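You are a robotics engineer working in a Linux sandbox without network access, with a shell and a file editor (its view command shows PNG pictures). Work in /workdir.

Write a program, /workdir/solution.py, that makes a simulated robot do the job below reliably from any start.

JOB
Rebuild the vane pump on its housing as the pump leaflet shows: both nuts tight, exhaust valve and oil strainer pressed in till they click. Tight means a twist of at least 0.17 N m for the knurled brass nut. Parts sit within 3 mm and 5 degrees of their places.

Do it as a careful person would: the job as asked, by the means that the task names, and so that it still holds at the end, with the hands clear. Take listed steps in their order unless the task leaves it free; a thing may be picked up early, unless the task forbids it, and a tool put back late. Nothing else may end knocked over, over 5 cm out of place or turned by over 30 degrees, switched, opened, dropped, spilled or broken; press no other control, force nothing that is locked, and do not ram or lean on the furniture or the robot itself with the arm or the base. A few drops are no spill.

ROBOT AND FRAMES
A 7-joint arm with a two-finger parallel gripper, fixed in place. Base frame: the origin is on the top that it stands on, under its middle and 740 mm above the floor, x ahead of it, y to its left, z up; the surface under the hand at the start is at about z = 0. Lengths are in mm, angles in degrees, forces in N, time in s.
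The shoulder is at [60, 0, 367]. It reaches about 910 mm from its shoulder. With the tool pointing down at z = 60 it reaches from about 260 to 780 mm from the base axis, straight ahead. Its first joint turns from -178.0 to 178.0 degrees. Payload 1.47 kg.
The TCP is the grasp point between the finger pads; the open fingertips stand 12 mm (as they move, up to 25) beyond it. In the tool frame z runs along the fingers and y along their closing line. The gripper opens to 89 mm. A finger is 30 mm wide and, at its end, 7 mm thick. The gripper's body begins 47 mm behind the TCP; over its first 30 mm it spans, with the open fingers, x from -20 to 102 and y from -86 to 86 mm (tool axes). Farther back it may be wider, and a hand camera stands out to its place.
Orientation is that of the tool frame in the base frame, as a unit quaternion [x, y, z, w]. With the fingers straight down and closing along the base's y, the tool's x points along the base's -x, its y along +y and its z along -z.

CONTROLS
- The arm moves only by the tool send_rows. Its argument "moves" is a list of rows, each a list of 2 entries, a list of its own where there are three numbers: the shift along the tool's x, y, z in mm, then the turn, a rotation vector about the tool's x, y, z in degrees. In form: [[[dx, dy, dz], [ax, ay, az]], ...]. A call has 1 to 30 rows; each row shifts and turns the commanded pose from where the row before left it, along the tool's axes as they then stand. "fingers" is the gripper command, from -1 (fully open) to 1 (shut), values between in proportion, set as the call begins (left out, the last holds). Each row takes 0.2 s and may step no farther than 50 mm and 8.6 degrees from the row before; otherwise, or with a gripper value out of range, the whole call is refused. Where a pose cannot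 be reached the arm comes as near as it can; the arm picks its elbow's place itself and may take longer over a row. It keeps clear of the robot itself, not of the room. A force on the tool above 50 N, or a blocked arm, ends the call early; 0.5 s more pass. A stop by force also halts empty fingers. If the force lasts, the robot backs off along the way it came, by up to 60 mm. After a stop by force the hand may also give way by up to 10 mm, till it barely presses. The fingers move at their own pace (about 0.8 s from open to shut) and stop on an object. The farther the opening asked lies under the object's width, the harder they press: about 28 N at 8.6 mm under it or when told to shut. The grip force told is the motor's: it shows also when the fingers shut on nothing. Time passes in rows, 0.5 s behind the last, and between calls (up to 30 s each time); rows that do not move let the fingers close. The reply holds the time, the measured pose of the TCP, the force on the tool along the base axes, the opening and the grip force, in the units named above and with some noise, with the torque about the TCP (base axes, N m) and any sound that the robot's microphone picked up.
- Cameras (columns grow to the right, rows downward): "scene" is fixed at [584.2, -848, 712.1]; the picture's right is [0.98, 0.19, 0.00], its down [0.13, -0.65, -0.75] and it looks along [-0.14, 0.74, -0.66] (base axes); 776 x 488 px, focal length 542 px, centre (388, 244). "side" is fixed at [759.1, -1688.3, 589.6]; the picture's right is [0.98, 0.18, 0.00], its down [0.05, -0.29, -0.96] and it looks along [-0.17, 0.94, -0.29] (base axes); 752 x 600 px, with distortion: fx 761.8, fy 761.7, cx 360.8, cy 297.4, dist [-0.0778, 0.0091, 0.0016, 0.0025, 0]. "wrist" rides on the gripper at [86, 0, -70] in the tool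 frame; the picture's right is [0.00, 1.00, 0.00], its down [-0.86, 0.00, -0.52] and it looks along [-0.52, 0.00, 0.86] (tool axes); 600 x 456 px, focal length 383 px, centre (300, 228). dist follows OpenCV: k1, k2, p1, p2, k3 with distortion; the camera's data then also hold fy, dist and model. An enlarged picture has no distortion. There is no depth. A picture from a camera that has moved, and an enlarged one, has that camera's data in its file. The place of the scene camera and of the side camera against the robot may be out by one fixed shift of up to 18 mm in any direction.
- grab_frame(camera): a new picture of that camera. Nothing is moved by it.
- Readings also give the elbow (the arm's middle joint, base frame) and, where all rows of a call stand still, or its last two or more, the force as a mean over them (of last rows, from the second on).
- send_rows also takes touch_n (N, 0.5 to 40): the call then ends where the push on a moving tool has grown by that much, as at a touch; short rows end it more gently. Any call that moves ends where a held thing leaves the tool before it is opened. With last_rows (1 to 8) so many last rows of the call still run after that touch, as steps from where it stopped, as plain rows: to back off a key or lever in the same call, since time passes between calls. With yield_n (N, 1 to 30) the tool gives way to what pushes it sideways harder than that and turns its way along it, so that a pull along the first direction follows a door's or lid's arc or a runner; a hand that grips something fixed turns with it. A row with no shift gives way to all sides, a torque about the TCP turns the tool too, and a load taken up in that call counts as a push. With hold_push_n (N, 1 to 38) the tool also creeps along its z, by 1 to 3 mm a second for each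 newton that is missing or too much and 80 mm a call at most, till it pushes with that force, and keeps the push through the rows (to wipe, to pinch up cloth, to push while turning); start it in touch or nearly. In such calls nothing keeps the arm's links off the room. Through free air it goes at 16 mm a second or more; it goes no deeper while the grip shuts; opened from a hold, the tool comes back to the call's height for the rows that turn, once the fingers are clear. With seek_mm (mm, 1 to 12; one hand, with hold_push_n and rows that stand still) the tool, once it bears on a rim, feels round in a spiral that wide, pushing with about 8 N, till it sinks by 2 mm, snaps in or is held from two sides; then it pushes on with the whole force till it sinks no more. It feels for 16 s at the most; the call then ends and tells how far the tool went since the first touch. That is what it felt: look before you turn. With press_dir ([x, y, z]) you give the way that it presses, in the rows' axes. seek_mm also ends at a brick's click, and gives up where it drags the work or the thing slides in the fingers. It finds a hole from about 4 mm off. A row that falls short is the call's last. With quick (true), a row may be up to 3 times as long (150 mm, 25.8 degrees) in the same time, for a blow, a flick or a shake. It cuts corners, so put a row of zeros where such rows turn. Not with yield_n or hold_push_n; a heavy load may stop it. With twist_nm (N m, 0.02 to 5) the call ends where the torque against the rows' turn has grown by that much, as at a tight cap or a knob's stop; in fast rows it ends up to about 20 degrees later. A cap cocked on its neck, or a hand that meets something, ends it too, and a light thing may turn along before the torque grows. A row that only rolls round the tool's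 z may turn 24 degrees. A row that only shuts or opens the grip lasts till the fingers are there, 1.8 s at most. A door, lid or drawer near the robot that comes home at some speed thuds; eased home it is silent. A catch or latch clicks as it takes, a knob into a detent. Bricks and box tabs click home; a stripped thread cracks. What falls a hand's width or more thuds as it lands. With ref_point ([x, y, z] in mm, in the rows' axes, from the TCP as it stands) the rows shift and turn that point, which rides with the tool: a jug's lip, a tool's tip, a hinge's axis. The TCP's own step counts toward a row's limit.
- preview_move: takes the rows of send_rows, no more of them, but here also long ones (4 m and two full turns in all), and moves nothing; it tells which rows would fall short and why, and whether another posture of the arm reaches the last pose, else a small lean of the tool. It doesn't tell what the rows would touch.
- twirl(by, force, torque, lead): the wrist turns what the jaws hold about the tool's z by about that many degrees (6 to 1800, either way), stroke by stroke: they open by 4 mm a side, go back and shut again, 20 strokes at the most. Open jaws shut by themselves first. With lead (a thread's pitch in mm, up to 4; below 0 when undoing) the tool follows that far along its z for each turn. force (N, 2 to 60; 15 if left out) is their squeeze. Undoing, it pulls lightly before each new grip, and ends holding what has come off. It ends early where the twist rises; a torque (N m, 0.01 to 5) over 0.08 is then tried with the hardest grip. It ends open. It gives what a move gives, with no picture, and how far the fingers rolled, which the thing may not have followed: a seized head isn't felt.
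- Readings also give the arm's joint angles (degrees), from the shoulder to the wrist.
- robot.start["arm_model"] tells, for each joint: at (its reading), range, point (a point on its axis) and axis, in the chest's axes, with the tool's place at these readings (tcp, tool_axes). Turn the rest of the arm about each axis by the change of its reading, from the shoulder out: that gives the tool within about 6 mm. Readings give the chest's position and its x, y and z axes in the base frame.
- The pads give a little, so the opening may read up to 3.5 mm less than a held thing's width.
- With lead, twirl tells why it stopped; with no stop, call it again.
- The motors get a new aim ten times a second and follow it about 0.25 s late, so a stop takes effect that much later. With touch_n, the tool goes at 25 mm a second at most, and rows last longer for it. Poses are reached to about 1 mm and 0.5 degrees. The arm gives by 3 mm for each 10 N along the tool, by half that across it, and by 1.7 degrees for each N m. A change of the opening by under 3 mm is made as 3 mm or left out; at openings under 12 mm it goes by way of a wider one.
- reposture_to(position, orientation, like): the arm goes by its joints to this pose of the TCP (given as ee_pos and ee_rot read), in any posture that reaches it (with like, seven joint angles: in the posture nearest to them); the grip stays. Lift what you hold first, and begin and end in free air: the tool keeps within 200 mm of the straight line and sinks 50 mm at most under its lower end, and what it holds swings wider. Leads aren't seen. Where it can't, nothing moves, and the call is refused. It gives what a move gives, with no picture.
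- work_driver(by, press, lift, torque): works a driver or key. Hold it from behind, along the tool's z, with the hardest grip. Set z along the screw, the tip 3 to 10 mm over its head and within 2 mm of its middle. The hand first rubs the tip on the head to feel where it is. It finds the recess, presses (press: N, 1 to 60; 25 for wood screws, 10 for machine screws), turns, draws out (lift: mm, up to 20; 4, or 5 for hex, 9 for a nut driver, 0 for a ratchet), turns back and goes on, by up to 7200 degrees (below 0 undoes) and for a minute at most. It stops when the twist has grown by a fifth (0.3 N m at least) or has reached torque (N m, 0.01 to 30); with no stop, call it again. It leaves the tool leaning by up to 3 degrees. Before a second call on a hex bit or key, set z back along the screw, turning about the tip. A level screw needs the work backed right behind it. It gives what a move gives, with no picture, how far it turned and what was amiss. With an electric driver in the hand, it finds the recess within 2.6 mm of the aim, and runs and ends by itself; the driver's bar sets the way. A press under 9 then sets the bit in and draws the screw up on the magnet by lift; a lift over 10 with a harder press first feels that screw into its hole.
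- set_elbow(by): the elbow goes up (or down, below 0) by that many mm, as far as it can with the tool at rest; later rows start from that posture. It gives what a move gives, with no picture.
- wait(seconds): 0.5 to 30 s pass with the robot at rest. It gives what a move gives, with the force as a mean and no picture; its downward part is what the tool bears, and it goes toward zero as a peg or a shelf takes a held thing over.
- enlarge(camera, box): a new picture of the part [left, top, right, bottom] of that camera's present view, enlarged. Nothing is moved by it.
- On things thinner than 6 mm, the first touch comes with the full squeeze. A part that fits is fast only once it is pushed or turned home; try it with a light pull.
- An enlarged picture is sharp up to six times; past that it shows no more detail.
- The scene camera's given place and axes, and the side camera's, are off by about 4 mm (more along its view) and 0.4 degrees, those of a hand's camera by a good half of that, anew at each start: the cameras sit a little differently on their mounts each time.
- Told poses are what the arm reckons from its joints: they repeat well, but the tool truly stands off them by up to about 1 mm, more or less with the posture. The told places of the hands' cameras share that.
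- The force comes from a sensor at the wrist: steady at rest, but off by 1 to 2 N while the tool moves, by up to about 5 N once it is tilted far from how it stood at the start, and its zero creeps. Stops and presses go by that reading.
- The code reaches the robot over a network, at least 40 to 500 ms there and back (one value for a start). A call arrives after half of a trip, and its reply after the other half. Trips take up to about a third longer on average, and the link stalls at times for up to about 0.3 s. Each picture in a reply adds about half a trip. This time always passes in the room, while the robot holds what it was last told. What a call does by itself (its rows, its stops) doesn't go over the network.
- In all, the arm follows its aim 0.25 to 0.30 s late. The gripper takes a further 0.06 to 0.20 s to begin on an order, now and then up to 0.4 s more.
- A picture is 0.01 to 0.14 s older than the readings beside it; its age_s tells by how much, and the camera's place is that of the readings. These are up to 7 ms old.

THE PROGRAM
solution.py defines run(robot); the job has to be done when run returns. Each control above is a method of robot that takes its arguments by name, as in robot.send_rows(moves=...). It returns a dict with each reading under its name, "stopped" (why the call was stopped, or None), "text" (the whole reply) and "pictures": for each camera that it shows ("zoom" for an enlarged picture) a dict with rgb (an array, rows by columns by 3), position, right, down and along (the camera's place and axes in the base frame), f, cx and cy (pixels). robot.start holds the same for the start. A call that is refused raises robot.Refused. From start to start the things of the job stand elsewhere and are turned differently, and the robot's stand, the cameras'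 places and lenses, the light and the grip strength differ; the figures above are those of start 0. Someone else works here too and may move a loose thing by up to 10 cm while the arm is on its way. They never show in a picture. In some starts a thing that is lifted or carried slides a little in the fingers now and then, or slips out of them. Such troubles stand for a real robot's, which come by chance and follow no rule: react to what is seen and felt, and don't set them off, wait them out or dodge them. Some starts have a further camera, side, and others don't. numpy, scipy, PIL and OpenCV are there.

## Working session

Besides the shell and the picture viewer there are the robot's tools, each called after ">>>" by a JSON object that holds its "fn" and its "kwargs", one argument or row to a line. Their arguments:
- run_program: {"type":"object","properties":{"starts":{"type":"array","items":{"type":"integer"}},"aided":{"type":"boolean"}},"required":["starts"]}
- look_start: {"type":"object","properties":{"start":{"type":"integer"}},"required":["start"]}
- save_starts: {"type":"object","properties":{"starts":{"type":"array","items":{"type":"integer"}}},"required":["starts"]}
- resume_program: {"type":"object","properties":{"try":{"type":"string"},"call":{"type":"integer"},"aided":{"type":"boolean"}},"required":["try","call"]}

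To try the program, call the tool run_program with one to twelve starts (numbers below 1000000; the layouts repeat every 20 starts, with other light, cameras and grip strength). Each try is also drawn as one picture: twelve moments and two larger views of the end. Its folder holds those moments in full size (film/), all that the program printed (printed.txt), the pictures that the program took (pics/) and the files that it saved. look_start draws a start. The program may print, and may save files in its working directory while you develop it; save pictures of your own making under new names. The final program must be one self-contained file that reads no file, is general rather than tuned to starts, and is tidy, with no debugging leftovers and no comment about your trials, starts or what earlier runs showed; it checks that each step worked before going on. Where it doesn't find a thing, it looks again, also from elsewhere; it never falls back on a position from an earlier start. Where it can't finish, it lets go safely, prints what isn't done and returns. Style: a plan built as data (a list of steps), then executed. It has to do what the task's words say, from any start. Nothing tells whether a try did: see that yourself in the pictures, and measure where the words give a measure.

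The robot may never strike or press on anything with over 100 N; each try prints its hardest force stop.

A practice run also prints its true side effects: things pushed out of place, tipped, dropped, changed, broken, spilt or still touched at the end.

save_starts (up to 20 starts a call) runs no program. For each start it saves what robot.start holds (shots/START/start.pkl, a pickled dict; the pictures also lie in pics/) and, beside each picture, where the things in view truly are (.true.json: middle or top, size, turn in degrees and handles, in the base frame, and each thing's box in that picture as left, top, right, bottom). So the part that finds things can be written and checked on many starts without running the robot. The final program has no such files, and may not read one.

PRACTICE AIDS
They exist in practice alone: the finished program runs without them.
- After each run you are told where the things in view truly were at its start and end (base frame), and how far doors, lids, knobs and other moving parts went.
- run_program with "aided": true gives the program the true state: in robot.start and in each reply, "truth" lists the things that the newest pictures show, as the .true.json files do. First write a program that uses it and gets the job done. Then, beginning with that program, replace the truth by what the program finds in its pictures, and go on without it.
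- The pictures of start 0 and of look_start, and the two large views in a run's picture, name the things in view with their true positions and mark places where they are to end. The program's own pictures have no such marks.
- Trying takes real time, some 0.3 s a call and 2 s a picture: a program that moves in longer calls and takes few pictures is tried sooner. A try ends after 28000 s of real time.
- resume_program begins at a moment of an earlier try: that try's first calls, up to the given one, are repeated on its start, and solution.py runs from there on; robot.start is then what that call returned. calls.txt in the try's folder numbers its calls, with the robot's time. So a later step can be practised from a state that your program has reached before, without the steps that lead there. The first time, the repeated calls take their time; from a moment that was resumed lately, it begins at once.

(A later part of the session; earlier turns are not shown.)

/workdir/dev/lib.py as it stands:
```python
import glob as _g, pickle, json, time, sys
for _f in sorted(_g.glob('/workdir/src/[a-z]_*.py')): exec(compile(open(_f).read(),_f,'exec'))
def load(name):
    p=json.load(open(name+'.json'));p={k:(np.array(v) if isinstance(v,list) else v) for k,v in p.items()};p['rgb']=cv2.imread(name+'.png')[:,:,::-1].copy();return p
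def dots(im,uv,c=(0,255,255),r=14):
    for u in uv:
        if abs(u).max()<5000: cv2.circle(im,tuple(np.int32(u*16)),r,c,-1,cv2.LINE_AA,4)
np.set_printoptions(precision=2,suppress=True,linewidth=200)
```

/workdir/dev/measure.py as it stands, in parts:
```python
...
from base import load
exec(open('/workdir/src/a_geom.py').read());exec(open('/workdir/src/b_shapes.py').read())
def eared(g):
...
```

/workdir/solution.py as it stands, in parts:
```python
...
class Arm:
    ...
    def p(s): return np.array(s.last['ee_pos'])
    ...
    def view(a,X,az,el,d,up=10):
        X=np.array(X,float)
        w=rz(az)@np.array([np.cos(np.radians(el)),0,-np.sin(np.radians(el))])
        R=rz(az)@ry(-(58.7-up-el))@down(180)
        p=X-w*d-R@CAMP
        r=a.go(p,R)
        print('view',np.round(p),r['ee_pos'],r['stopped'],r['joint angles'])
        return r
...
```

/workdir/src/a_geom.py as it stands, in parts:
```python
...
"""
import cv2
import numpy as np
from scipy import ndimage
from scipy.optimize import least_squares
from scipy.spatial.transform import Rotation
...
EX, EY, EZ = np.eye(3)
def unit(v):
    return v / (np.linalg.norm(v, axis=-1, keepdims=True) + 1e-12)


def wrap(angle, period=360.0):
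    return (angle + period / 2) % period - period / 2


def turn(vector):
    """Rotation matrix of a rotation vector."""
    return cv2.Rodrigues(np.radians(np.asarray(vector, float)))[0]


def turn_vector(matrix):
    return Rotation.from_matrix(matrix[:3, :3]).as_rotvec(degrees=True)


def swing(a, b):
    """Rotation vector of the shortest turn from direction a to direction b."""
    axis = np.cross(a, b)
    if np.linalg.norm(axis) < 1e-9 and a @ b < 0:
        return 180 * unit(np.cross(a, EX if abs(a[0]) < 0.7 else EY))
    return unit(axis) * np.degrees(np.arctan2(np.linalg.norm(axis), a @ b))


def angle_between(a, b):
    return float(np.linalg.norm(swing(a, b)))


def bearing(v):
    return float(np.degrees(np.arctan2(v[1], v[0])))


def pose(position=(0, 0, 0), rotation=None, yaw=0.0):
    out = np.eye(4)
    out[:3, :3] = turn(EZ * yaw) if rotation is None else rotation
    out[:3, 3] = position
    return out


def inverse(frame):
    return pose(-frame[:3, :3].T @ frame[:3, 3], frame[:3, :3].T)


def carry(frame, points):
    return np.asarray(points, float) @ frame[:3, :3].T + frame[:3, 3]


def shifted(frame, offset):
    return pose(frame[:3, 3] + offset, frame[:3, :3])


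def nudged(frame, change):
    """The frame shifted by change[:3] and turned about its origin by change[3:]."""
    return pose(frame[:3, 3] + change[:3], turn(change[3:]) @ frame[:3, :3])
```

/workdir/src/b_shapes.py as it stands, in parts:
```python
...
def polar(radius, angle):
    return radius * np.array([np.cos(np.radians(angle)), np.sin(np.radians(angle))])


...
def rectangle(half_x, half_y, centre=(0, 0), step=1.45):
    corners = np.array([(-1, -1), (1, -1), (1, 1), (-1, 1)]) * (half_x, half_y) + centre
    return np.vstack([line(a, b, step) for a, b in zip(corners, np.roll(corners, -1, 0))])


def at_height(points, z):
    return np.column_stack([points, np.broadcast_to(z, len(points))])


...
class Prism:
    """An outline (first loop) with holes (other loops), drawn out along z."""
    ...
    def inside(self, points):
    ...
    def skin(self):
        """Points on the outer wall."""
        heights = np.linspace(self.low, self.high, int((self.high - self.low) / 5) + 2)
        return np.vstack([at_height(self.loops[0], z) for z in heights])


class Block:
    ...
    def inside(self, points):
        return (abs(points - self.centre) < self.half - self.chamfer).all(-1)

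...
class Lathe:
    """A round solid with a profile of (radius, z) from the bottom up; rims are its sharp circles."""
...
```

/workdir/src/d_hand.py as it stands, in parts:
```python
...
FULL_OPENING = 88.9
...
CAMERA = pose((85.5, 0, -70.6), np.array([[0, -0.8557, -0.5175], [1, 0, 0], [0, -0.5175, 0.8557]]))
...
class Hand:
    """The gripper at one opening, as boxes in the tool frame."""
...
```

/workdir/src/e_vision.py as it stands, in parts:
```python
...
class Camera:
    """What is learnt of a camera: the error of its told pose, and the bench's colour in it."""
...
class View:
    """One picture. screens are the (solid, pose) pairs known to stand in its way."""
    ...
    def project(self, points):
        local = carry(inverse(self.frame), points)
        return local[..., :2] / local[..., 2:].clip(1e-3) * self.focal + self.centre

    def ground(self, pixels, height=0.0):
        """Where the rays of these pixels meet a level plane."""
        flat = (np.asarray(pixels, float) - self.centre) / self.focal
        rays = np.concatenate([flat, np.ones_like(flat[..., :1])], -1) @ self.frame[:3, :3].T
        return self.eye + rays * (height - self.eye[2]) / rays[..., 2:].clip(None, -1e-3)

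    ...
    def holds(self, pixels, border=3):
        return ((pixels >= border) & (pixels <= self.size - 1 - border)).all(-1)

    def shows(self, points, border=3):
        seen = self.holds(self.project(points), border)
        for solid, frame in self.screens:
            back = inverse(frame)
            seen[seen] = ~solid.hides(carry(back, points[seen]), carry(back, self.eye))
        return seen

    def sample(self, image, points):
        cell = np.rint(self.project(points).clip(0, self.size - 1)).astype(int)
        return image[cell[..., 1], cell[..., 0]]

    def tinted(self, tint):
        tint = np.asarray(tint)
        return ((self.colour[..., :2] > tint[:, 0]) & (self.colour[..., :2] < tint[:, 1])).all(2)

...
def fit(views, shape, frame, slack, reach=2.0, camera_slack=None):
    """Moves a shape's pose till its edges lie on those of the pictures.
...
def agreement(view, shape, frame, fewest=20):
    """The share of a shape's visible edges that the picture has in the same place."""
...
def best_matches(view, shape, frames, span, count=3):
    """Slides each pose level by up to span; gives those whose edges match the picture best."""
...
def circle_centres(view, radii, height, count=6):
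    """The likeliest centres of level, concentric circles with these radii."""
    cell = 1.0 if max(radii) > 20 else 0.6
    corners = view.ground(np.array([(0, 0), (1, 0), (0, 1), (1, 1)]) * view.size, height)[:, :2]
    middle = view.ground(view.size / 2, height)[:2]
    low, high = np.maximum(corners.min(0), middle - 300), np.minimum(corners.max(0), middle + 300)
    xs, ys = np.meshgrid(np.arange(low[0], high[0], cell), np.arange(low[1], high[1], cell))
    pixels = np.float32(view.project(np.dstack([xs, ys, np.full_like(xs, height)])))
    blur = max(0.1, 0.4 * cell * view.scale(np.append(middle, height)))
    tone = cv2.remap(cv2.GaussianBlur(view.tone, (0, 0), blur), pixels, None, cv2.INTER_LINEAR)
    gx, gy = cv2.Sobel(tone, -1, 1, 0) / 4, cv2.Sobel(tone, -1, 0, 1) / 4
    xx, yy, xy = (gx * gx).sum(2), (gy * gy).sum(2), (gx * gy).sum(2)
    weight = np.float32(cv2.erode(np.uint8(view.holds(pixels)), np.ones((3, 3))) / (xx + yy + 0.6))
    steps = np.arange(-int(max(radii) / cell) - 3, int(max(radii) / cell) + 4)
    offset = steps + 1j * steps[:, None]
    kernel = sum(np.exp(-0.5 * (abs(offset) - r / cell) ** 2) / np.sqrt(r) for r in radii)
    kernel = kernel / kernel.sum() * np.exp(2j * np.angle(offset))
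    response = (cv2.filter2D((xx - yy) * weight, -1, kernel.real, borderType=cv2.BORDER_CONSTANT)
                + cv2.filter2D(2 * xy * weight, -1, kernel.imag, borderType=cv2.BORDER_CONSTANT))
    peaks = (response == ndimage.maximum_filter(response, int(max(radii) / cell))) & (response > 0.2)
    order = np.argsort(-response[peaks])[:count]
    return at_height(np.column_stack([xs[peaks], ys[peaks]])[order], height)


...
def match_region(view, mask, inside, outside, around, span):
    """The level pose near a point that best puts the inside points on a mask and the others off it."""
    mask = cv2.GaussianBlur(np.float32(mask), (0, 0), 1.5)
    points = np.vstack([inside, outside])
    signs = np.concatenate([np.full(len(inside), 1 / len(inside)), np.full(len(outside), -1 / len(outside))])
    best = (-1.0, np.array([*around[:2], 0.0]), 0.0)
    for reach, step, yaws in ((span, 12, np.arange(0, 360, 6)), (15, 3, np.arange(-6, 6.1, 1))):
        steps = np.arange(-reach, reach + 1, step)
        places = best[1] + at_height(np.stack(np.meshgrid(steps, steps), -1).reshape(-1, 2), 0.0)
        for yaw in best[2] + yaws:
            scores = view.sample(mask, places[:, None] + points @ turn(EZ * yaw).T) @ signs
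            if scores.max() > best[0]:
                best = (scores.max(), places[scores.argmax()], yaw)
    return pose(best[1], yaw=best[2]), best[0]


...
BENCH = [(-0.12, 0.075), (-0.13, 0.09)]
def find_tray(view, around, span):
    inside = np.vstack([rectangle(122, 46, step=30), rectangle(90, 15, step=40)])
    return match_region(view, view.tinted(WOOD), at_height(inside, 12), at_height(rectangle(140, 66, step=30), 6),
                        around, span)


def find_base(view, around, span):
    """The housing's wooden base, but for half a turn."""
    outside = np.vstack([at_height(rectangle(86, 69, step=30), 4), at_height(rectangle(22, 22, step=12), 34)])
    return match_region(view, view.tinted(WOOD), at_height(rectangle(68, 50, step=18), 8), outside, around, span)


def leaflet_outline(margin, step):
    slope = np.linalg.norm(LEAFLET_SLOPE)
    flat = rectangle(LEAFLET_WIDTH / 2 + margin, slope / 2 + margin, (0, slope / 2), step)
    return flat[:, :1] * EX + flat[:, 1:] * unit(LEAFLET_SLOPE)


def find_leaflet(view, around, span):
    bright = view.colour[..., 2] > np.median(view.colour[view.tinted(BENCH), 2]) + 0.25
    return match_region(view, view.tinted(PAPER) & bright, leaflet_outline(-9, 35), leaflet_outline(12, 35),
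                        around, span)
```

View /workdir/v/a.png

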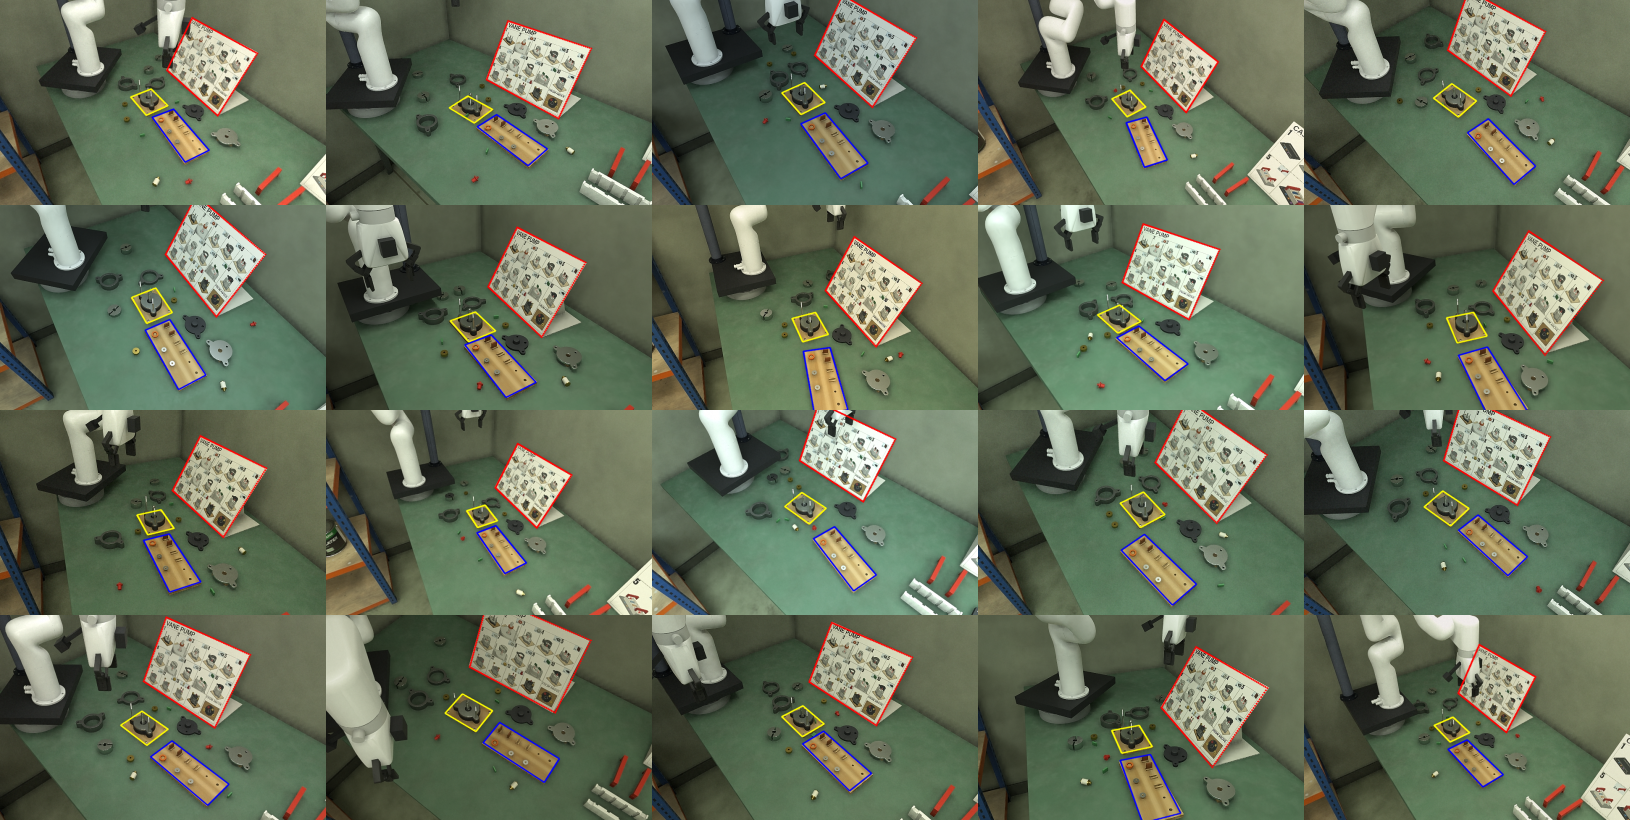

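```bash
cd /workdir && python3 - <<'EOF'
s=open('/workdir/src/b_shapes.py').read()
s=s.replace('''        """Points on the outer wall."""
        heights = np.linspace(self.low, self.high, int((self.high - self.low) / 5) + 2)
        return np.vstack([at_height(self.loops[0], z) for z in heights])
''','''        """Points on the outer wall and the top."""
        heights = np.linspace(self.low, self.high, int((self.high - self.low) / 9) + 2)
        top = grid(self.loops[0].min(0), self.loops[0].max(0), 5.0).reshape(-1, 2)
        top = top[self.inside(at_height(top, (self.low + self.high) / 2))]
        return np.vstack([at_height(self.loops[0], z) for z in heights] + [at_height(top, self.high)])
''')
s=s.replace('''def at_height(points, z):
    return np.column_stack([points, np.broadcast_to(z, len(points))])
''','''def grid(low, high, step):
    return np.stack(np.meshgrid(*(np.arange(a, b + step / 2, step) for a, b in zip(low, high))), -1)


def at_height(points, z):
    points = np.asarray(points, float)
    return np.concatenate([points, np.full_like(points[..., :1], z)], -1)
''')
open('/workdir/src/b_shapes.py','w').write(s)
s=open('/workdir/src/e_vision.py').read()
s=s.replace('''    xs, ys = np.meshgrid(np.arange(low[0], high[0], cell), np.arange(low[1], high[1], cell))
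    pixels = np.float32(view.project(np.dstack([xs, ys, np.full_like(xs, height)])))
''','''    plane = at_height(grid(low, high, cell), height)
    pixels = np.float32(view.project(plane))
''').replace('''    order = np.argsort(-response[peaks])[:count]
    return at_height(np.column_stack([xs[peaks], ys[peaks]])[order], height)
''','''    return plane[peaks][np.argsort(-response[peaks])[:count]]
''').replace('''        steps = np.arange(-reach, reach + 1, step)
        places = best[1] + at_height(np.stack(np.meshgrid(steps, steps), -1).reshape(-1, 2), 0.0)
''','''        places = best[1] + at_height(grid((-reach, -reach), (reach, reach), step).reshape(-1, 2), 0.0)
''').replace('''        rays = np.concatenate([flat, np.ones_like(flat[..., :1])], -1) @ self.frame[:3, :3].T''','''        rays = at_height(flat, 1.0) @ self.frame[:3, :3].T''')
open('/workdir/src/e_vision.py','w').write(s)
EOF
cat >> src/d_hand.py <<'EOF'
class Kinematics:
    """The arm's model, as the robot gives it."""

    def __init__(self, start):
        model = start["arm_model"]
        chest = pose(start["chest position"], np.transpose(start["chest axes"]))
        self.zero, self.limits = np.array(model["at"]), np.array(model["range"])
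        self.points, self.axes = carry(chest, model["point"]), unit(np.array(model["axis"]) @ chest[:3, :3].T)
        self.tool = chest @ pose(model["tcp"], np.transpose(model["tool_axes"]))
        self.shoulder = self.points[0]

    def forward(self, joints):
        """The tool's pose, a point on each joint's axis, and the axes."""
        frame, points, axes = np.eye(4), [], []
        for point, axis, angle in zip(self.points, self.axes, joints - self.zero):
            points.append(carry(frame, point))
            axes.append(frame[:3, :3] @ axis)
            rotation = turn(axis * angle)
            frame = frame @ pose(point - rotation @ point, rotation)
        return frame @ self.tool, np.array(points), np.array(axes)

    def solve(self, target, joints, mobility=np.ones(7), rounds=8):
        """Joint angles near the given ones that reach the target, or None."""
        for _ in range(rounds):
            tool, points, axes = self.forward(joints)
            twist = cv2.Rodrigues(target[:3, :3] @ tool[:3, :3].T)[0][:, 0]
            error = np.concatenate([target[:3, 3] - tool[:3, 3], 300 * twist])
            if np.linalg.norm(error) < 2:
                return joints
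            jacobian = np.hstack([np.cross(axes, tool[:3, 3] - points), 300 * axes]).T * mobility
            step = np.degrees(mobility * (jacobian.T @ np.linalg.solve(jacobian @ jacobian.T + 100 * np.eye(6), error)))
            joints = joints + step / max(1.0, abs(step).max() / 20)
        return None

    def azimuth(self, frame):
        return bearing(frame[:3, 3] - self.shoulder)

    def wrist(self, frame):
        """Where the wrist's centre stands from the shoulder when the arm is in its natural posture."""
        back = frame[:3, 3] - 247 * frame[:3, 2] - self.shoulder
        outward = unit(back * (1, 1, 0))
        return back - 76 * unit(outward - frame[:3, 2] * (outward @ frame[:3, 2]))

    def within_reach(self, frame):
        wrist = self.wrist(frame)
        return np.linalg.norm(wrist) < 640 and np.hypot(*wrist[:2]) > 160

    def natural(self, frame):
        """Joint angles for a pose with the elbow up, or None."""
        wrist = self.wrist(frame)
        span = min(np.linalg.norm(wrist), 640)
        lift = np.degrees(np.arccos((298 ** 2 + span ** 2 - 351 ** 2) / (2 * 298 * span)))
        fold = 203 - np.degrees(np.arccos((298 ** 2 + 351 ** 2 - span ** 2) / (2 * 298 * 351)))
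        pitch = angle_between(EZ, wrist) - lift - 10
        seed = np.array([bearing(wrist), pitch, 0, fold, 0, 0, 0])
        tool, _, axes = self.forward(seed)
        seed[5] = swing(tool[:3, 2], frame[:3, 2]) @ axes[5]
        seed[6] = wrap(bearing(wrist) - split(frame)[1])
        joints = self.solve(frame, seed, np.array([1, 1, 0.6, 1, 1, 1, 1]), 25)
        if joints is not None:
            joints[6] = wrap(joints[6])
        return joints

    def allows(self, joints, margin):
        return joints is not None and (np.minimum(joints - self.limits[:, 0], self.limits[:, 1] - joints) > margin).all()

    def link_points(self, joints):
        """Points along the middle of the forearm and the wrist."""
        tool, points, axes = self.forward(joints)
        return np.vstack([points[5] - np.outer((0, 50, 100, 150, 210, 270), axes[4]),
                          tool[:3, 3] - np.outer((175, 215, 250), tool[:3, 2])])


def split(frame):
    """A tool pose's lean from straight down (a rotation vector) and the heading of its x axis."""
    lean = swing(-EZ, frame[:3, 2])
    return lean, bearing(turn(-lean) @ frame[:3, 0])


def tool_pose(position, heading, lean=(0, 0, 0)):
    return pose(position, turn(lean) @ turn(EZ * heading) @ np.diag([1.0, -1, -1]))


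def stand_points(shoulder):
    """Points on the robot's mounting plate, its pedestal and its column."""
    plate = Prism([rectangle(138, 173, (-2, 47), 6.0)], 70, 100).skin()
    column = Lathe([(66, 100), (66, 300), (85, 320), (85, 430)], centre=shoulder[:2]).skin()[::23]
    return np.vstack([plate[plate[:, 0] > 0], column, Lathe([(112, 0), (112, 70)]).skin()[::7]])


class Obstacles:
    """The things to keep clear of, as points; each group has its own safety margin."""
    LINK_RADIUS = 54.0
    FAR = 25.0

    def __init__(self, groups):
        self.points = np.vstack([points for points, _ in groups])
        self.margins = np.concatenate([np.full(len(points), float(margin)) for points, margin in groups])
        self.tall = self.points[:, 2] > 60

    def near(self, frame, low, high):
        local = carry(inverse(frame), self.points)
        close = ((local > low - self.FAR - 12) & (local < high + self.FAR + 12)).all(1)
        return local[close], self.margins[close]

    def hand_room(self, hand, frame):
        points, margins = self.near(frame, hand.corners.min(0), hand.corners.max(0))
        return (hand.distance(points) - margins).min(initial=self.FAR)

    def part_room(self, shape, frame):
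        low, high = shape.skin.min(0), shape.skin.max(0)
        points, margins = self.near(frame, low, high)
        return (np.linalg.norm(points - points.clip(low, high), axis=1) - margins).min(initial=self.FAR)

    def link_room(self, links):
        gaps = cdist(links, self.points[self.tall]) - self.margins[self.tall]
        return min(gaps.min(), links[:, 2].min() - 10) - self.LINK_RADIUS


EOF
sed -i 's/^from scipy.optimize import least_squares/from scipy.spatial.distance import cdist/' src/a_geom.py
cat > src/f_arm.py <<'EOF'
# ---------------------------------------------------------------- moving the arm

class Trouble(Exception):
    """Something did not go as meant; the step may be tried again."""


class NoWay(Trouble):
    """There is no clear way to a pose; nothing has moved."""


STILL = [[0, 0, 0], [0, 0, 0]]


class Arm:
    """Sends the arm to poses. aim is the commanded pose, from which each row counts."""

    def __init__(self, robot):
        self.robot, self.reading = robot, robot.start
        self.kinematics = Kinematics(robot.start)
        self.aim, self.doubt = self.tool, 1.0
        self.heard = ""

    @property
    def tool(self):
        return pose(self.reading["ee_pos"], Rotation.from_quat(self.reading["ee_rot"]).as_matrix())

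    @property
    def joints(self):
        return np.array(self.reading["joint angles"], float)

    @property
    def opening(self):
        return float(self.reading["opening"])

    @property
    def force(self):
        return np.array(self.reading.get("mean force", self.reading["wrist_force"]), float)

    def take_in(self, reply, aim=None):
        """Notes a reply. Without a known aim, the measured pose has to stand for it."""
        self.reading = reply
        self.heard += reply["text"]
        if aim is None:
            self.aim, self.doubt = self.tool, 1.0
        else:
            self.aim = aim
        return reply

    def rows(self, frames):
        steps = [inverse(a) @ b for a, b in zip([self.aim, *frames], frames)]
        return [[step[:3, 3].round(4).tolist(), turn_vector(step).round(4).tolist()] for step in steps]

    def follow(self, frames, **options):
        """Goes through these poses, one row each; tells whether it got to the end."""
        for first in range(0, len(frames), 30):
            batch = frames[first:first + 30]
            reply = self.robot.send_rows(moves=self.rows(batch), **options)
            arrived = not reply["stopped"] and "out of reach" not in reply["text"]
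            self.take_in(reply, batch[-1] if arrived and "hold_push_n" not in options else None)
            if not arrived:
                return False
        return True

    def straight(self, goal, speed, start=None):
        """Poses on the straight way to a goal, for a speed in mm/s."""
        start = self.aim if start is None else start
        change = np.concatenate([goal[:3, 3] - start[:3, 3], turn_vector(goal[:3, :3] @ start[:3, :3].T)])
        count = int(max(np.linalg.norm(change[:3]) / (0.2 * speed), np.linalg.norm(change[3:]) / 8)) + 1
        return [nudged(start, change * (i + 1) / count) for i in range(count)]

    def glide(self, frames):
        """A move through free air, ending at rest."""
        if not self.follow(frames + [frames[-1]]):
            raise Trouble(f"the arm stopped short ({self.reading['stopped'] or 'out of reach'})")
        trust = self.doubt / (1 + self.doubt)
        error = np.concatenate([self.tool[:3, 3] - self.aim[:3, 3], turn_vector(self.tool @ inverse(self.aim))])
        self.aim, self.doubt = nudged(self.aim, trust * error), trust + 0.02

    def move(self, goal, speed=80.0):
        self.glide(self.straight(goal, speed))

    def feel(self, goal, speed, touch):
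        """Moves toward a goal till the push grows by touch; tells whether it met something."""
        return not self.follow(self.straight(goal, speed), touch_n=touch)

    def rest(self, rows=3):
        self.follow([self.aim] * rows)

    def open_to(self, width):
        rows = 3 + int(abs(width - self.opening) / 18) + 3 * (min(width, self.opening) < 12)
        self.follow([self.aim] * rows, fingers=float(np.clip(1 - 2 * width / FULL_OPENING, -1, 1)))

    def coordinates(self, frame, roll):
        """Azimuth, distance and height round the shoulder, lean, and the heading that suits this wrist roll."""
        lean, heading = split(frame)
        azimuth = self.kinematics.azimuth(frame)
        distance = np.linalg.norm((frame[:3, 3] - self.kinematics.shoulder)[:2])
        return np.array([azimuth, distance, frame[2, 3], *(turn(-EZ * azimuth) @ lean),
                         azimuth - roll + wrap(heading - azimuth + roll)])

    def frame_at(self, coordinates):
        azimuth, distance, height, *lean, heading = coordinates
        position = (*(self.kinematics.shoulder[:2] + polar(distance, azimuth)), height)
        return tool_pose(position, heading, turn(EZ * azimuth) @ lean)

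    def routes(self, goal, roll):
        """Ways to a goal that swing round the shoulder, from the lowest to the highest."""
        ends = self.coordinates(self.aim, self.joints[6]), self.coordinates(goal, roll)
        lowest = max(ends[0][2], ends[1][2])
        for height in [None, lowest] + [z for z in (130, 190, 260, 340, 420) if z > lowest + 20]:
            for drawn_in in (False, True) if height else (False,):
                vias = [end.copy() for end in ends] if height else []
                for via in vias:
                    via[2] = height
                    if drawn_in:
                        via[1], via[3:6] = np.clip(via[1], 300, 520), via[3:6] / 3
                stops, frames = [ends[0], *vias, ends[1]], []
                for a, b in zip(stops, stops[1:]):
                    change = abs(b - a)
                    length = np.linalg.norm([np.radians(change[0]) * max(a[1], b[1]), *change[1:3]])
                    lean = np.radians(max(np.linalg.norm(a[3:6]), np.linalg.norm(b[3:6])))
                    angle = change[6] + np.linalg.norm(change[3:6]) + lean * change[0]
                    count = int(np.ceil(max(length / 30, angle / 8.3) - 1e-6))
                    frames += [self.frame_at(a + (b - a) * (i + 1) / count) for i in range(count)]
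                yield frames or [goal]

    def is_clear(self, frames, obstacles, load):
        """Whether hand, load and arm keep their distance; they may come closer where the way begins and ends."""
        hand = Hand(self.opening)

        def room(frame):
            gaps = [obstacles.hand_room(hand, frame), carry(frame, hand.corners)[:, 2].min()]
            if load:
                shape, hold = load
                gaps += [obstacles.part_room(shape, frame @ hold), carry(frame @ hold, shape.skin)[:, 2].min()]
            return min(gaps)

        ends = [(end[:3, 3], room(end) - 1) for end in (self.aim, frames[-1])]
        for frame in frames:
            if room(frame) < min(16, *(gap + 0.15 * max(0, np.linalg.norm(frame[:3, 3] - end) - 50) for end, gap in ends)):
                return False
        joints = self.joints
        least = min(0.0, obstacles.link_room(self.kinematics.link_points(joints)) - 1)
        for frame in frames:
            joints = self.kinematics.solve(frame, joints)
            if not self.kinematics.allows(joints, -2) or obstacles.link_room(self.kinematics.link_points(joints)) < least:
                return False
        return True

    def can_follow(self, frames):
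        sparse = frames[::-1][::(len(frames) - 1) // 30 + 1][::-1]
        return "would fall short" not in self.robot.preview_move(moves=self.rows(sparse))["text"]

    def travel(self, goal, obstacles, load=None, onward=()):
        """Goes to a goal by a clear way, provided the poses onward can be reached from there.

        load is the (shape, pose in the tool frame) of a held part.
        """
        joints = self.kinematics.natural(goal)
        if joints is not None:
            tail = [frame for a, b in zip([goal, *onward], onward) for frame in self.straight(b, 150, a)]
            clear = (frames for frames in self.routes(goal, joints[6]) if self.is_clear(frames, obstacles, load))
            for frames in islice(clear, 3):
                if self.can_follow(frames + tail):
                    return self.glide(frames)
        raise NoWay("there is no clear way for the arm")

    def straighten(self):
        """Brings the elbow back up where it has wandered to one side."""
        _, points, _ = self.kinematics.forward(self.joints)
        across = np.cross(EZ, unit((points[5] - points[0]) * (1, 1, 0)))
        if abs((points[3] - points[0]) @ across) > 70:
            try:
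                self.take_in(self.robot.set_elbow(by=150))
            except self.robot.Refused:
                pass


EOF
sed -i 's/^import cv2$/from itertools import islice\n\nimport cv2/' src/a_geom.py
cat > src/g_world.py <<'EOF'
# ---------------------------------------------------------------- finding the parts

class Part:
    def __init__(self, kind, frame, quality=1.0):
        self.kind, self.frame, self.quality = kind, frame, quality

    @property
    def middle(self):
        return carry(self.frame, self.kind.shape.middle)

    @property
    def skin(self):
        return carry(self.frame, self.kind.shape.skin)

    @property
    def floor(self):
        return self.skin[:, 2].min()


class Bench:
    """What is known to stand on the bench."""
    CELL = 6.0

    def __init__(self, shoulder):
        self.stand = stand_points(shoulder)
        self.pump = self.tray = self.leaflet = None
        self.loose, self.fitted = [], []
        self.cells = at_height(grid(shoulder[:2] - 900, shoulder[:2] + 900, self.CELL), 0.0)
        self.bare = np.zeros(self.cells.shape[:2], bool)

    def leaflet_points(self):
        across = np.linspace(-LEAFLET_WIDTH / 2, LEAFLET_WIDTH / 2, 36)[:, None, None] * EX
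        face = across + np.linspace(0, 1, 26)[:, None] * LEAFLET_SLOPE
        foot = at_height(rectangle(LEAFLET_WIDTH / 2, LEAFLET_FOOT / 2, (0, LEAFLET_FOOT / 2), 6.0), 0.0)
        return carry(self.leaflet, np.vstack([face.reshape(-1, 3), leaflet_outline(0, 6.0), foot]))

    def obstacles(self, but=None):
        groups = [(self.stand, 8), (carry(self.pump, HOUSING.skin), 0), (carry(self.pump, SHAFT.skin), 0)]
        groups += [(part.skin, 0) for part in self.loose + self.fitted if part is not but]
        if self.tray is not None:
            groups.append((carry(self.tray, TRAY.skin), 0))
        if self.leaflet is not None:
            groups.append((self.leaflet_points(), 8))
        return Obstacles(groups)

    def cells_in(self, view, border=3):
        seen = view.holds(view.project(self.cells), border)
        seen[seen] = view.shows(self.cells[seen])
        return seen

    def note_bare(self, view):
        seen = self.cells_in(view)
        self.bare[seen] = view.sample(cv2.medianBlur(np.uint8(view.tinted(BENCH)), 5), self.cells[seen])


class Eyes:
    """Takes pictures, and moves the hand's camera to where it can."""

    def __init__(self, robot, arm, bench):
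        self.robot, self.arm, self.bench = robot, arm, bench
        self.wrist, self.scene = (Camera(robot.start["pictures"][name]) for name in ("wrist", "scene"))

    def overview(self):
        return View(self.robot.grab_frame(camera="scene")["pictures"]["scene"], self.scene)

    def snap(self, point, radius):
        """An enlarged picture from the hand's camera of all within radius of a point."""
        lens = self.robot.start["pictures"]["wrist"]
        size = np.array(lens["rgb"].shape[1::-1])
        local = carry(inverse(self.arm.tool @ CAMERA), point)
        centre = local[:2] / local[2] * lens["f"] + (lens["cx"], lens["cy"])
        half = size / 2 * np.clip(radius / local[2] * lens["f"] / (size[1] / 2), 1 / 6, 1)
        centre = centre.clip(half, size - half)
        box = np.rint([*(centre - half), *(centre + half)]).astype(int).tolist()
        picture = self.robot.enlarge(camera="wrist", box=box)["pictures"]["zoom"]
        return View(picture, self.wrist, [(Hand(self.arm.opening), self.arm.tool)])

    def viewpoints(self, point, distance, side=None, slant=28.0):
        """Tool poses that show a point from a distance, best first; side is the bearing to look along."""
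        kinematics, options = self.arm.kinematics, []
        for way in range(0, 360, 20):
            for angle in (8, 18, 28, 38, 48, 58):
                frame = tool_pose((0, 0, 0), way + 180, np.cross(-EZ, at_height(polar(angle - 19, way), 0.0)))
                eye = point - distance * np.array([*polar(np.sin(np.radians(angle)), way), -np.cos(np.radians(angle))])
                frame = shifted(frame, eye - (frame @ CAMERA)[:3, 3])
                roll = wrap(kinematics.azimuth(frame) - way - 180)
                astray = max(0.0, np.linalg.norm((frame - self.bench.pump)[:2, 3]) - 300)
                cost = 4 * abs(angle - slant) + astray
                cost += 0.3 * abs(roll - self.arm.joints[6]) if side is None else 3 * abs(wrap(way - side))
                if abs(roll) < 160 and astray < 200 and kinematics.within_reach(frame):
                    options.append((cost, frame))
        return [frame for _, frame in sorted(options, key=lambda option: option[0])]

    def look(self, point, radius, distance, side=None, slant=28.0):
        obstacles, hand = self.bench.obstacles(), Hand(self.arm.opening)
        roomy = (frame for frame in self.viewpoints(point, distance, side, slant) if obstacles.hand_room(hand, frame) > 20)
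        for frame in islice(roomy, 12):
            try:
                self.arm.travel(frame, obstacles)
            except NoWay:
                continue
            return self.snap(point, radius)
        raise NoWay("there is no place to look from")


EOF
cat > src/z_run.py <<'EOF'
def run(robot):
    arm=Arm(robot);bench=Bench(arm.kinematics.shoulder);eyes=Eyes(robot,arm,bench)
    v=View(robot.start['pictures']['scene'],eyes.scene)
    B,_=find_base(v,arm.tool[:3,3],500);bench.pump=B
    bench.tray,_=find_tray(v,B[:3,3],400);bench.leaflet,_=find_leaflet(v,B[:3,3],420)
    w=eyes.look(carry(B,(0,0,40)),120,380)
    fr=[B@pose(yaw=y+h) for y in range(-9,10,3) for h in (0,180)]
    c=[fit([w],HOUSING,f,(5,5,5,0,0,3),4) for f in best_matches(w,HOUSING,fr,40)]
    bench.pump=max(c,key=lambda f:agreement(w,HOUSING,f));views=[w]
    az=arm.kinematics.azimuth(B)
    sides=[az+180-r for r in(-140,-50,50,140)]
    if arm.joints[6]>0: sides=sides[::-1]
    for side,d,sl in zip(sides,(210,260,210,260),(18,38,38,18)):
        views.append(eyes.look(carry(bench.pump,(0,0,55)),70,d,side,sl))
        note('joints',arm.joints,arm.kinematics.natural(arm.tool))
    each=[fit([w],HOUSING,best_matches(w,HOUSING,[bench.pump],12)[0],(5,5,5,1,1,2),3) for w in views]
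    note([(e[:3,3]-bench.pump[:3,3]).round(1).tolist() for e in each],[round(agreement(w,HOUSING,e),2) for w,e in zip(views,each)])
    for reach in(12,3):
        bench.pump=fit(views[::-1],HOUSING,bench.pump,(5,5,3,.1,.1,2),reach,(3,3,4,.4,.4,.4))
    note('cal',eyes.wrist.error,bench.pump[:3,3],turn_vector(bench.pump),[round(agreement(w,HOUSING,bench.pump),2) for w in views])
    each=[fit([w],HOUSING,bench.pump,(1,1,1,0,0,.5),1) for w in views]
    note([(e[:3,3]-bench.pump[:3,3]).round(2).tolist() for e in each])
    sh=carry(bench.pump,(0,2.3,0))-B[:3,3];sh[2]=0
    bench.tray=shifted(bench.tray,sh);bench.leaflet=shifted(bench.leaflet,sh)
    import pickle
    pickle.dump(dict(pump=bench.pump,tray=bench.tray,leaflet=bench.leaflet,error=eyes.wrist.error,bench=eyes.wrist.bench),open('world.pkl','wb'))
    for i,x in enumerate((-380,-180,20,220,420)):
        for y in (-150,50,220)[::1 if i%2 else -1]:
            X=carry(bench.pump,(x,y,0))
            if (y>200 and -300<x<300) or np.linalg.norm(X[:2]-(0,40))<170: continue
            try: eyes.look(X,140,450)
            except NoWay: note('noway',X);continue
            note('joints',arm.joints,arm.kinematics.natural(arm.tool));arm.straighten();note('  ->',arm.joints)
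EOF
cat > dev/hooks.py <<'EOF'

# ======== DEV HOOKS
import time as _time, pickle as _pickle, traceback as _tb
np.set_printoptions(precision=2,suppress=True,linewidth=220)
_log=open('log.txt','w');_calls=open('rcalls.txt','w');_S=dict(n=0,t0=_time.time(),t=0,views=[])
def note(*a):
    print(f"[{_S['n']} {_S['t']:.0f}s]",*[round(float(x),2) if isinstance(x,(float,np.floating)) else x for x in a],file=_log,flush=True)
class _Spy:
    def __init__(s,r): s._r=r;s.start=r.start;s.Refused=r.Refused
    def __getattr__(s,name):
        def call(**k):
            _S['n']+=1
            kk={a:b for a,b in k.items() if a!='moves'}
            if 'moves' in k: kk['rows']=len(k['moves']);kk['sum']=np.sum(k['moves'],0).round(1).ravel().tolist()
            try: r=getattr(s._r,name)(**k)
            except s._r.Refused as e:
                print(_S['n'],name,kk,'REFUSED',e,file=_calls,flush=True);note('REFUSED',name,e);raise
            _S['t']=r.get('time_s',_S['t'])
            if r.get('truth'): _S['truth']=r['truth']
            skip=('time_s','ee_','wrist_force','moment','opening','grasp_force','joint','elbow','chest','mean force')
            extra=[l for l in r['text'].split('\n') if not l.startswith(skip) and 'cx and cy' not in l]
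            extra=' | '.join(extra).replace("the force on the tool changed by as much as was asked; the commanded pose now lies on the row's line, as far along as the tool got",'TOUCH')
            print(_S['n'],name,kk,*[r[x] for x in('ee_pos','wrist_force','moment','opening','grasp_force','joint angles') if x in r],extra,file=_calls,flush=True)
            if extra and not extra.endswith('TOUCH') and not (name=='preview_move' and 'would fall' not in extra): note('  >',name,extra[:260])
            return r
        return call
_snap=Eyes.snap
def _snap2(self,point,radius):
    v=_snap(self,point,radius);_S['views'].append(dict(call=_S['n'],tool=self.arm.tool,opening=self.arm.opening,point=point,radius=radius,error=self.wrist.error.copy(),bench=self.wrist.bench,told=v.told,f=v.focal,c=v.centre,
        pump=self.bench.pump,tray=self.bench.tray,leaflet=self.bench.leaflet,loose=[(p.kind.name,p.frame) for p in self.bench.loose],fitted=[(p.kind.name,p.frame) for p in self.bench.fitted]))
    _pickle.dump(_S['views'],open('views.pkl','wb'));return v
Eyes.snap=_snap2
_run=run
def run(robot):
    try: _run(_Spy(robot))
    except BaseException: note(_tb.format_exc());raise
    finally: note('real',round(_time.time()-_S['t0']),'cpu',round(_time.process_time()),'pics',len(_S['views']))
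EOF
cat > dev/build.py <<'EOF'
import glob,sys,re
s=''.join(open(f).read() for f in sorted(glob.glob('/workdir/src/[a-z]_*.py')))
if 'final' in sys.argv: s=''.join(l for l in s.splitlines(True) if not re.match(r'\s*note\(',l))
else:
    s+=open('/workdir/dev/hooks.py').read()
    for f in sys.argv[1:]: s+=open(f).read()
open('/workdir/solution.py','w').write(s.rstrip()+'\n');compile(s,'solution.py','exec');print(len(s.splitlines()),'lines')
EOF
python3 dev/build.py
```

```text
1184 lines
```

>>> {"fn": "run_program", "kwargs": {
  "starts": [17],
  "aided": true
}}

```text
start 17: the program ran to its end; ended at 61 s after 46 calls; force stops 0; side effects: none; picture: runs/007_start17/film.png
truly, at the start (base frame, mm): orange shaft seal middle [188.0, -555.0, 23.0], turned -90.0 degrees; tall slotted rotor middle [115.0, -402.0, 13.0], turned 39.0 degrees; tall stator ring middle [243.0, -266.0, 13.0], turned 4.0 degrees; tall brown vane middle [246.0, -540.0, 25.0], turned 0.0 degrees; tall brown vane middle [246.0, -580.0, 25.0], turned 0.0 degrees; short slotted rotor middle [375.0, -210.0, 8.0], turned 14.0 degrees; short stator ring middle [270.0, -134.0, 8.0], turned -107.0 degrees; short green vane middle [284.0, -453.0, 16.0], turned 60.0 degrees; short green vane middle [237.0, -498.0, 3.0], turned 10.0 degrees; flat middle plate middle [373.0, -723.0, 15.0], turned -85.0 degrees; black end cover middle [347.0, -581.0, 11.0], turned -89.0 degrees; small steel washer middle [187.0, -625.0, 21.0], turned -90.0 degrees; small steel washer middle [187.0, -685.0, 21.0], turned -90.0 degrees; knurled brass nut middle [112.0, -504.0, 8.0], turned -101.0 degrees; knurled brass nut middle [400.0, -375.0, 8.0], turned -115.0 degrees; red exhaust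 valve middle [392.0, -472.0, 9.0], turned -103.0 degrees
truly, at the end (base frame, mm): orange shaft seal middle [188.0, -555.0, 23.0], turned -90.0 degrees; tall slotted rotor middle [115.0, -402.0, 13.0], turned 39.0 degrees; tall stator ring middle [243.0, -266.0, 13.0], turned 4.0 degrees; tall brown vane middle [246.0, -540.0, 25.0], turned 0.0 degrees; tall brown vane middle [246.0, -580.0, 25.0], turned 0.0 degrees; short slotted rotor middle [375.0, -210.0, 8.0], turned 14.0 degrees; short stator ring middle [270.0, -134.0, 8.0], turned -107.0 degrees; short green vane middle [284.0, -453.0, 16.0], turned 60.0 degrees; short green vane middle [237.0, -498.0, 3.0], turned 10.0 degrees; flat middle plate middle [373.0, -723.0, 15.0], turned -85.0 degrees; black end cover middle [347.0, -581.0, 11.0], turned -89.0 degrees; small steel washer middle [187.0, -625.0, 21.0], turned -90.0 degrees; small steel washer middle [187.0, -685.0, 21.0], turned -90.0 degrees; knurled brass nut middle [112.0, -504.0, 8.0], turned -101.0 degrees; knurled brass nut middle [400.0, -375.0, 8.0], turned -115.0 degrees; red exhaust valve middle [392.0, -472.0, 9.0], turned -103.0 degrees
```

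```bash
cd /workdir; cat runs/007_start17/log.txt | cut -c1-200; head -4 runs/007_start17/rcalls.txt; df -h . | tail -1
```

```text
[6 11s] joints [-83.7  12.5  20.5 127.9  -7.2  41.4 141.9] [-63.29  11.71  -0.09 128.    -0.53  41.14 137.07]
[9 15s] joints [-105.5   23.    32.5  108.2    2.    65.4   45.3] [-78.41  19.94   2.12 107.8   13.66  66.85  36.78]
[12 19s] joints [-95.4  28.6  42.2 110.7 -31.9  68.3 -16.6] [-55.76  21.88  -2.3  112.17 -12.43  61.85 -30.5 ]
[15 23s] joints [-141.5   22.9   79.5  126.7  -27.8   53.2 -125.2] [ -65.75    4.76    0.06  127.93    0.79   48.19 -146.4 ]
[15 23s] [[0.0, 0.2, -0.1], [2.8, -0.1, 0.0], [-0.7, -1.0, -0.1], [0.6, -4.8, 0.3], [4.2, -3.9, 0.1]] [0.88, 0.96, 0.92, 0.92, 0.98]
[15 23s] cal [-1.74 -0.38  0.93  0.13 -0.13 -0.21] [ 250.26 -411.03    0.28] [ -0.04  -0.13 -90.08] [0.87, 0.92, 0.89, 0.8, 0.77]
[15 23s] [[0.03, -0.04, -0.23], [-0.07, 0.12, -0.0], [0.03, -0.05, -0.18], [0.07, 0.15, 0.18], [0.08, -0.28, 0.14]]
[18 30s] joints [-151.5   14.2  130.6  124.4   -2.2   66.3   80.9] [-24.46  -8.85  -0.3  124.24   9.33  67.06  71.35]
[18 30s]   -> [-151.5   14.2  130.6  124.4   -2.2   66.3   80.9]
[21 32s] joints [-158.3   60.5  135.2  146.   -29.2   85.    97.6] [-38.7  -39.15  -0.98 147.86   7.38  75.59  58.3 ]
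[22 33s]   > set_elbow out of reach, approached as far as the arm can: row 1
[22 33s]   -> [-175.3   49.1  145.2  147.3  -17.2   78.3   84.2]
[25 37s] joints [-162.3   73.1  119.   123.9  -51.6  109.    52. ] [-80.01 -15.97   0.01 129.68  -0.22  75.69   0.3 ]
[26 39s]   > set_elbow out of reach, approached as far as the arm can: row 1
[26 39s]   -> [-175.3   52.6  117.   126.6  -39.6   93.    39. ]
[29 41s] joints [-150.4   39.7  106.6  118.6  -30.2   81.5   68.8] [-60.4   -6.21  -0.07 120.11   5.77  73.45  37.65]
[30 42s]   > set_elbow out of reach, approached as far as the arm can: row 1
[30 42s]   -> [-173.8   14.3  118.2  120.4   -6.4   73.2   48.2]
[30 42s] noway [ 300.23 -431.1     0.37]
[30 42s] noway [ 100.23 -430.83    0.17]
[33 50s] joints [-132.    55.7   92.6   90.8  -64.6   93.   -80.2] [ -73.11   15.72   -1.06   95.77   -8.76   64.72 -110.62]
[34 52s]   > set_elbow out of reach, approached as far as the arm can: row 1
[34 52s]   -> [-107.2   19.7   39.2   94.8  -22.4   67.7 -101.9]
[37 54s] joints [-77.   39.9  35.   64.5 -30.9  82.4 -84.3] [-55.23  35.5   -1.69  65.78  -8.09  77.68 -94.93]
[37 54s]   -> [-77.   39.9  35.   64.5 -30.9  82.4 -84.3]
[40 57s] joints [ -85.8   40.2   39.5   85.4  -53.2   44.  -125.3] [ -51.72   33.38   -6.27   88.65  -14.67   32.36 -145.48]
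[40 57s]   -> [ -85.8   40.2   39.5   85.4  -53.2   44.  -125.3]
[43 59s] joints [ -88.3   44.4   38.9   67.7  -42.3   64.4 -126.5] [ -62.94   38.32   -3.05   69.85  -10.35   56.41 -140.63]
[43 59s]   -> [ -88.3   44.4   38.9   67.7  -42.3   64.4 -126.5]
[46 61s] joints [ -98.7   39.8   35.2   73.   -40.3   64.3 -117.3] [ -73.25   35.02   -3.63   74.75  -13.28   57.16 -130.03]
[46 61s]   -> [ -98.7   39.8   35.2   73.   -40.3   64.3 -117.3]
[46 61s] real 40 cpu 10 pics 14
1 preview_move {'rows': 12, 'sum': [-255.4, -169.8, 23.1, -3.1, -9.0, -39.8]} every row is in reach
2 send_rows {'rows': 13, 'sum': [-255.4, -169.8, 23.1, -3.1, -9.0, -39.8]} [199.7, -454.3, 319.3] [0.1, 0.3, 0.0] [-0.04, 0.02, 0.0] 89.0 0.0 [-94.0, 4.7, 18.0, 112.5, 7.1, 67.0, 60.8] 
3 enlarge {'camera': 'wrist', 'box': [137, 23, 462, 270]} 
4 preview_move {'rows': 9, 'sum': [-60.0, 16.8, 140.8, 3.7, 8.0, 60.2]} every row is in reach
/dev/vda        252G  1.6G   80G   2% /
```

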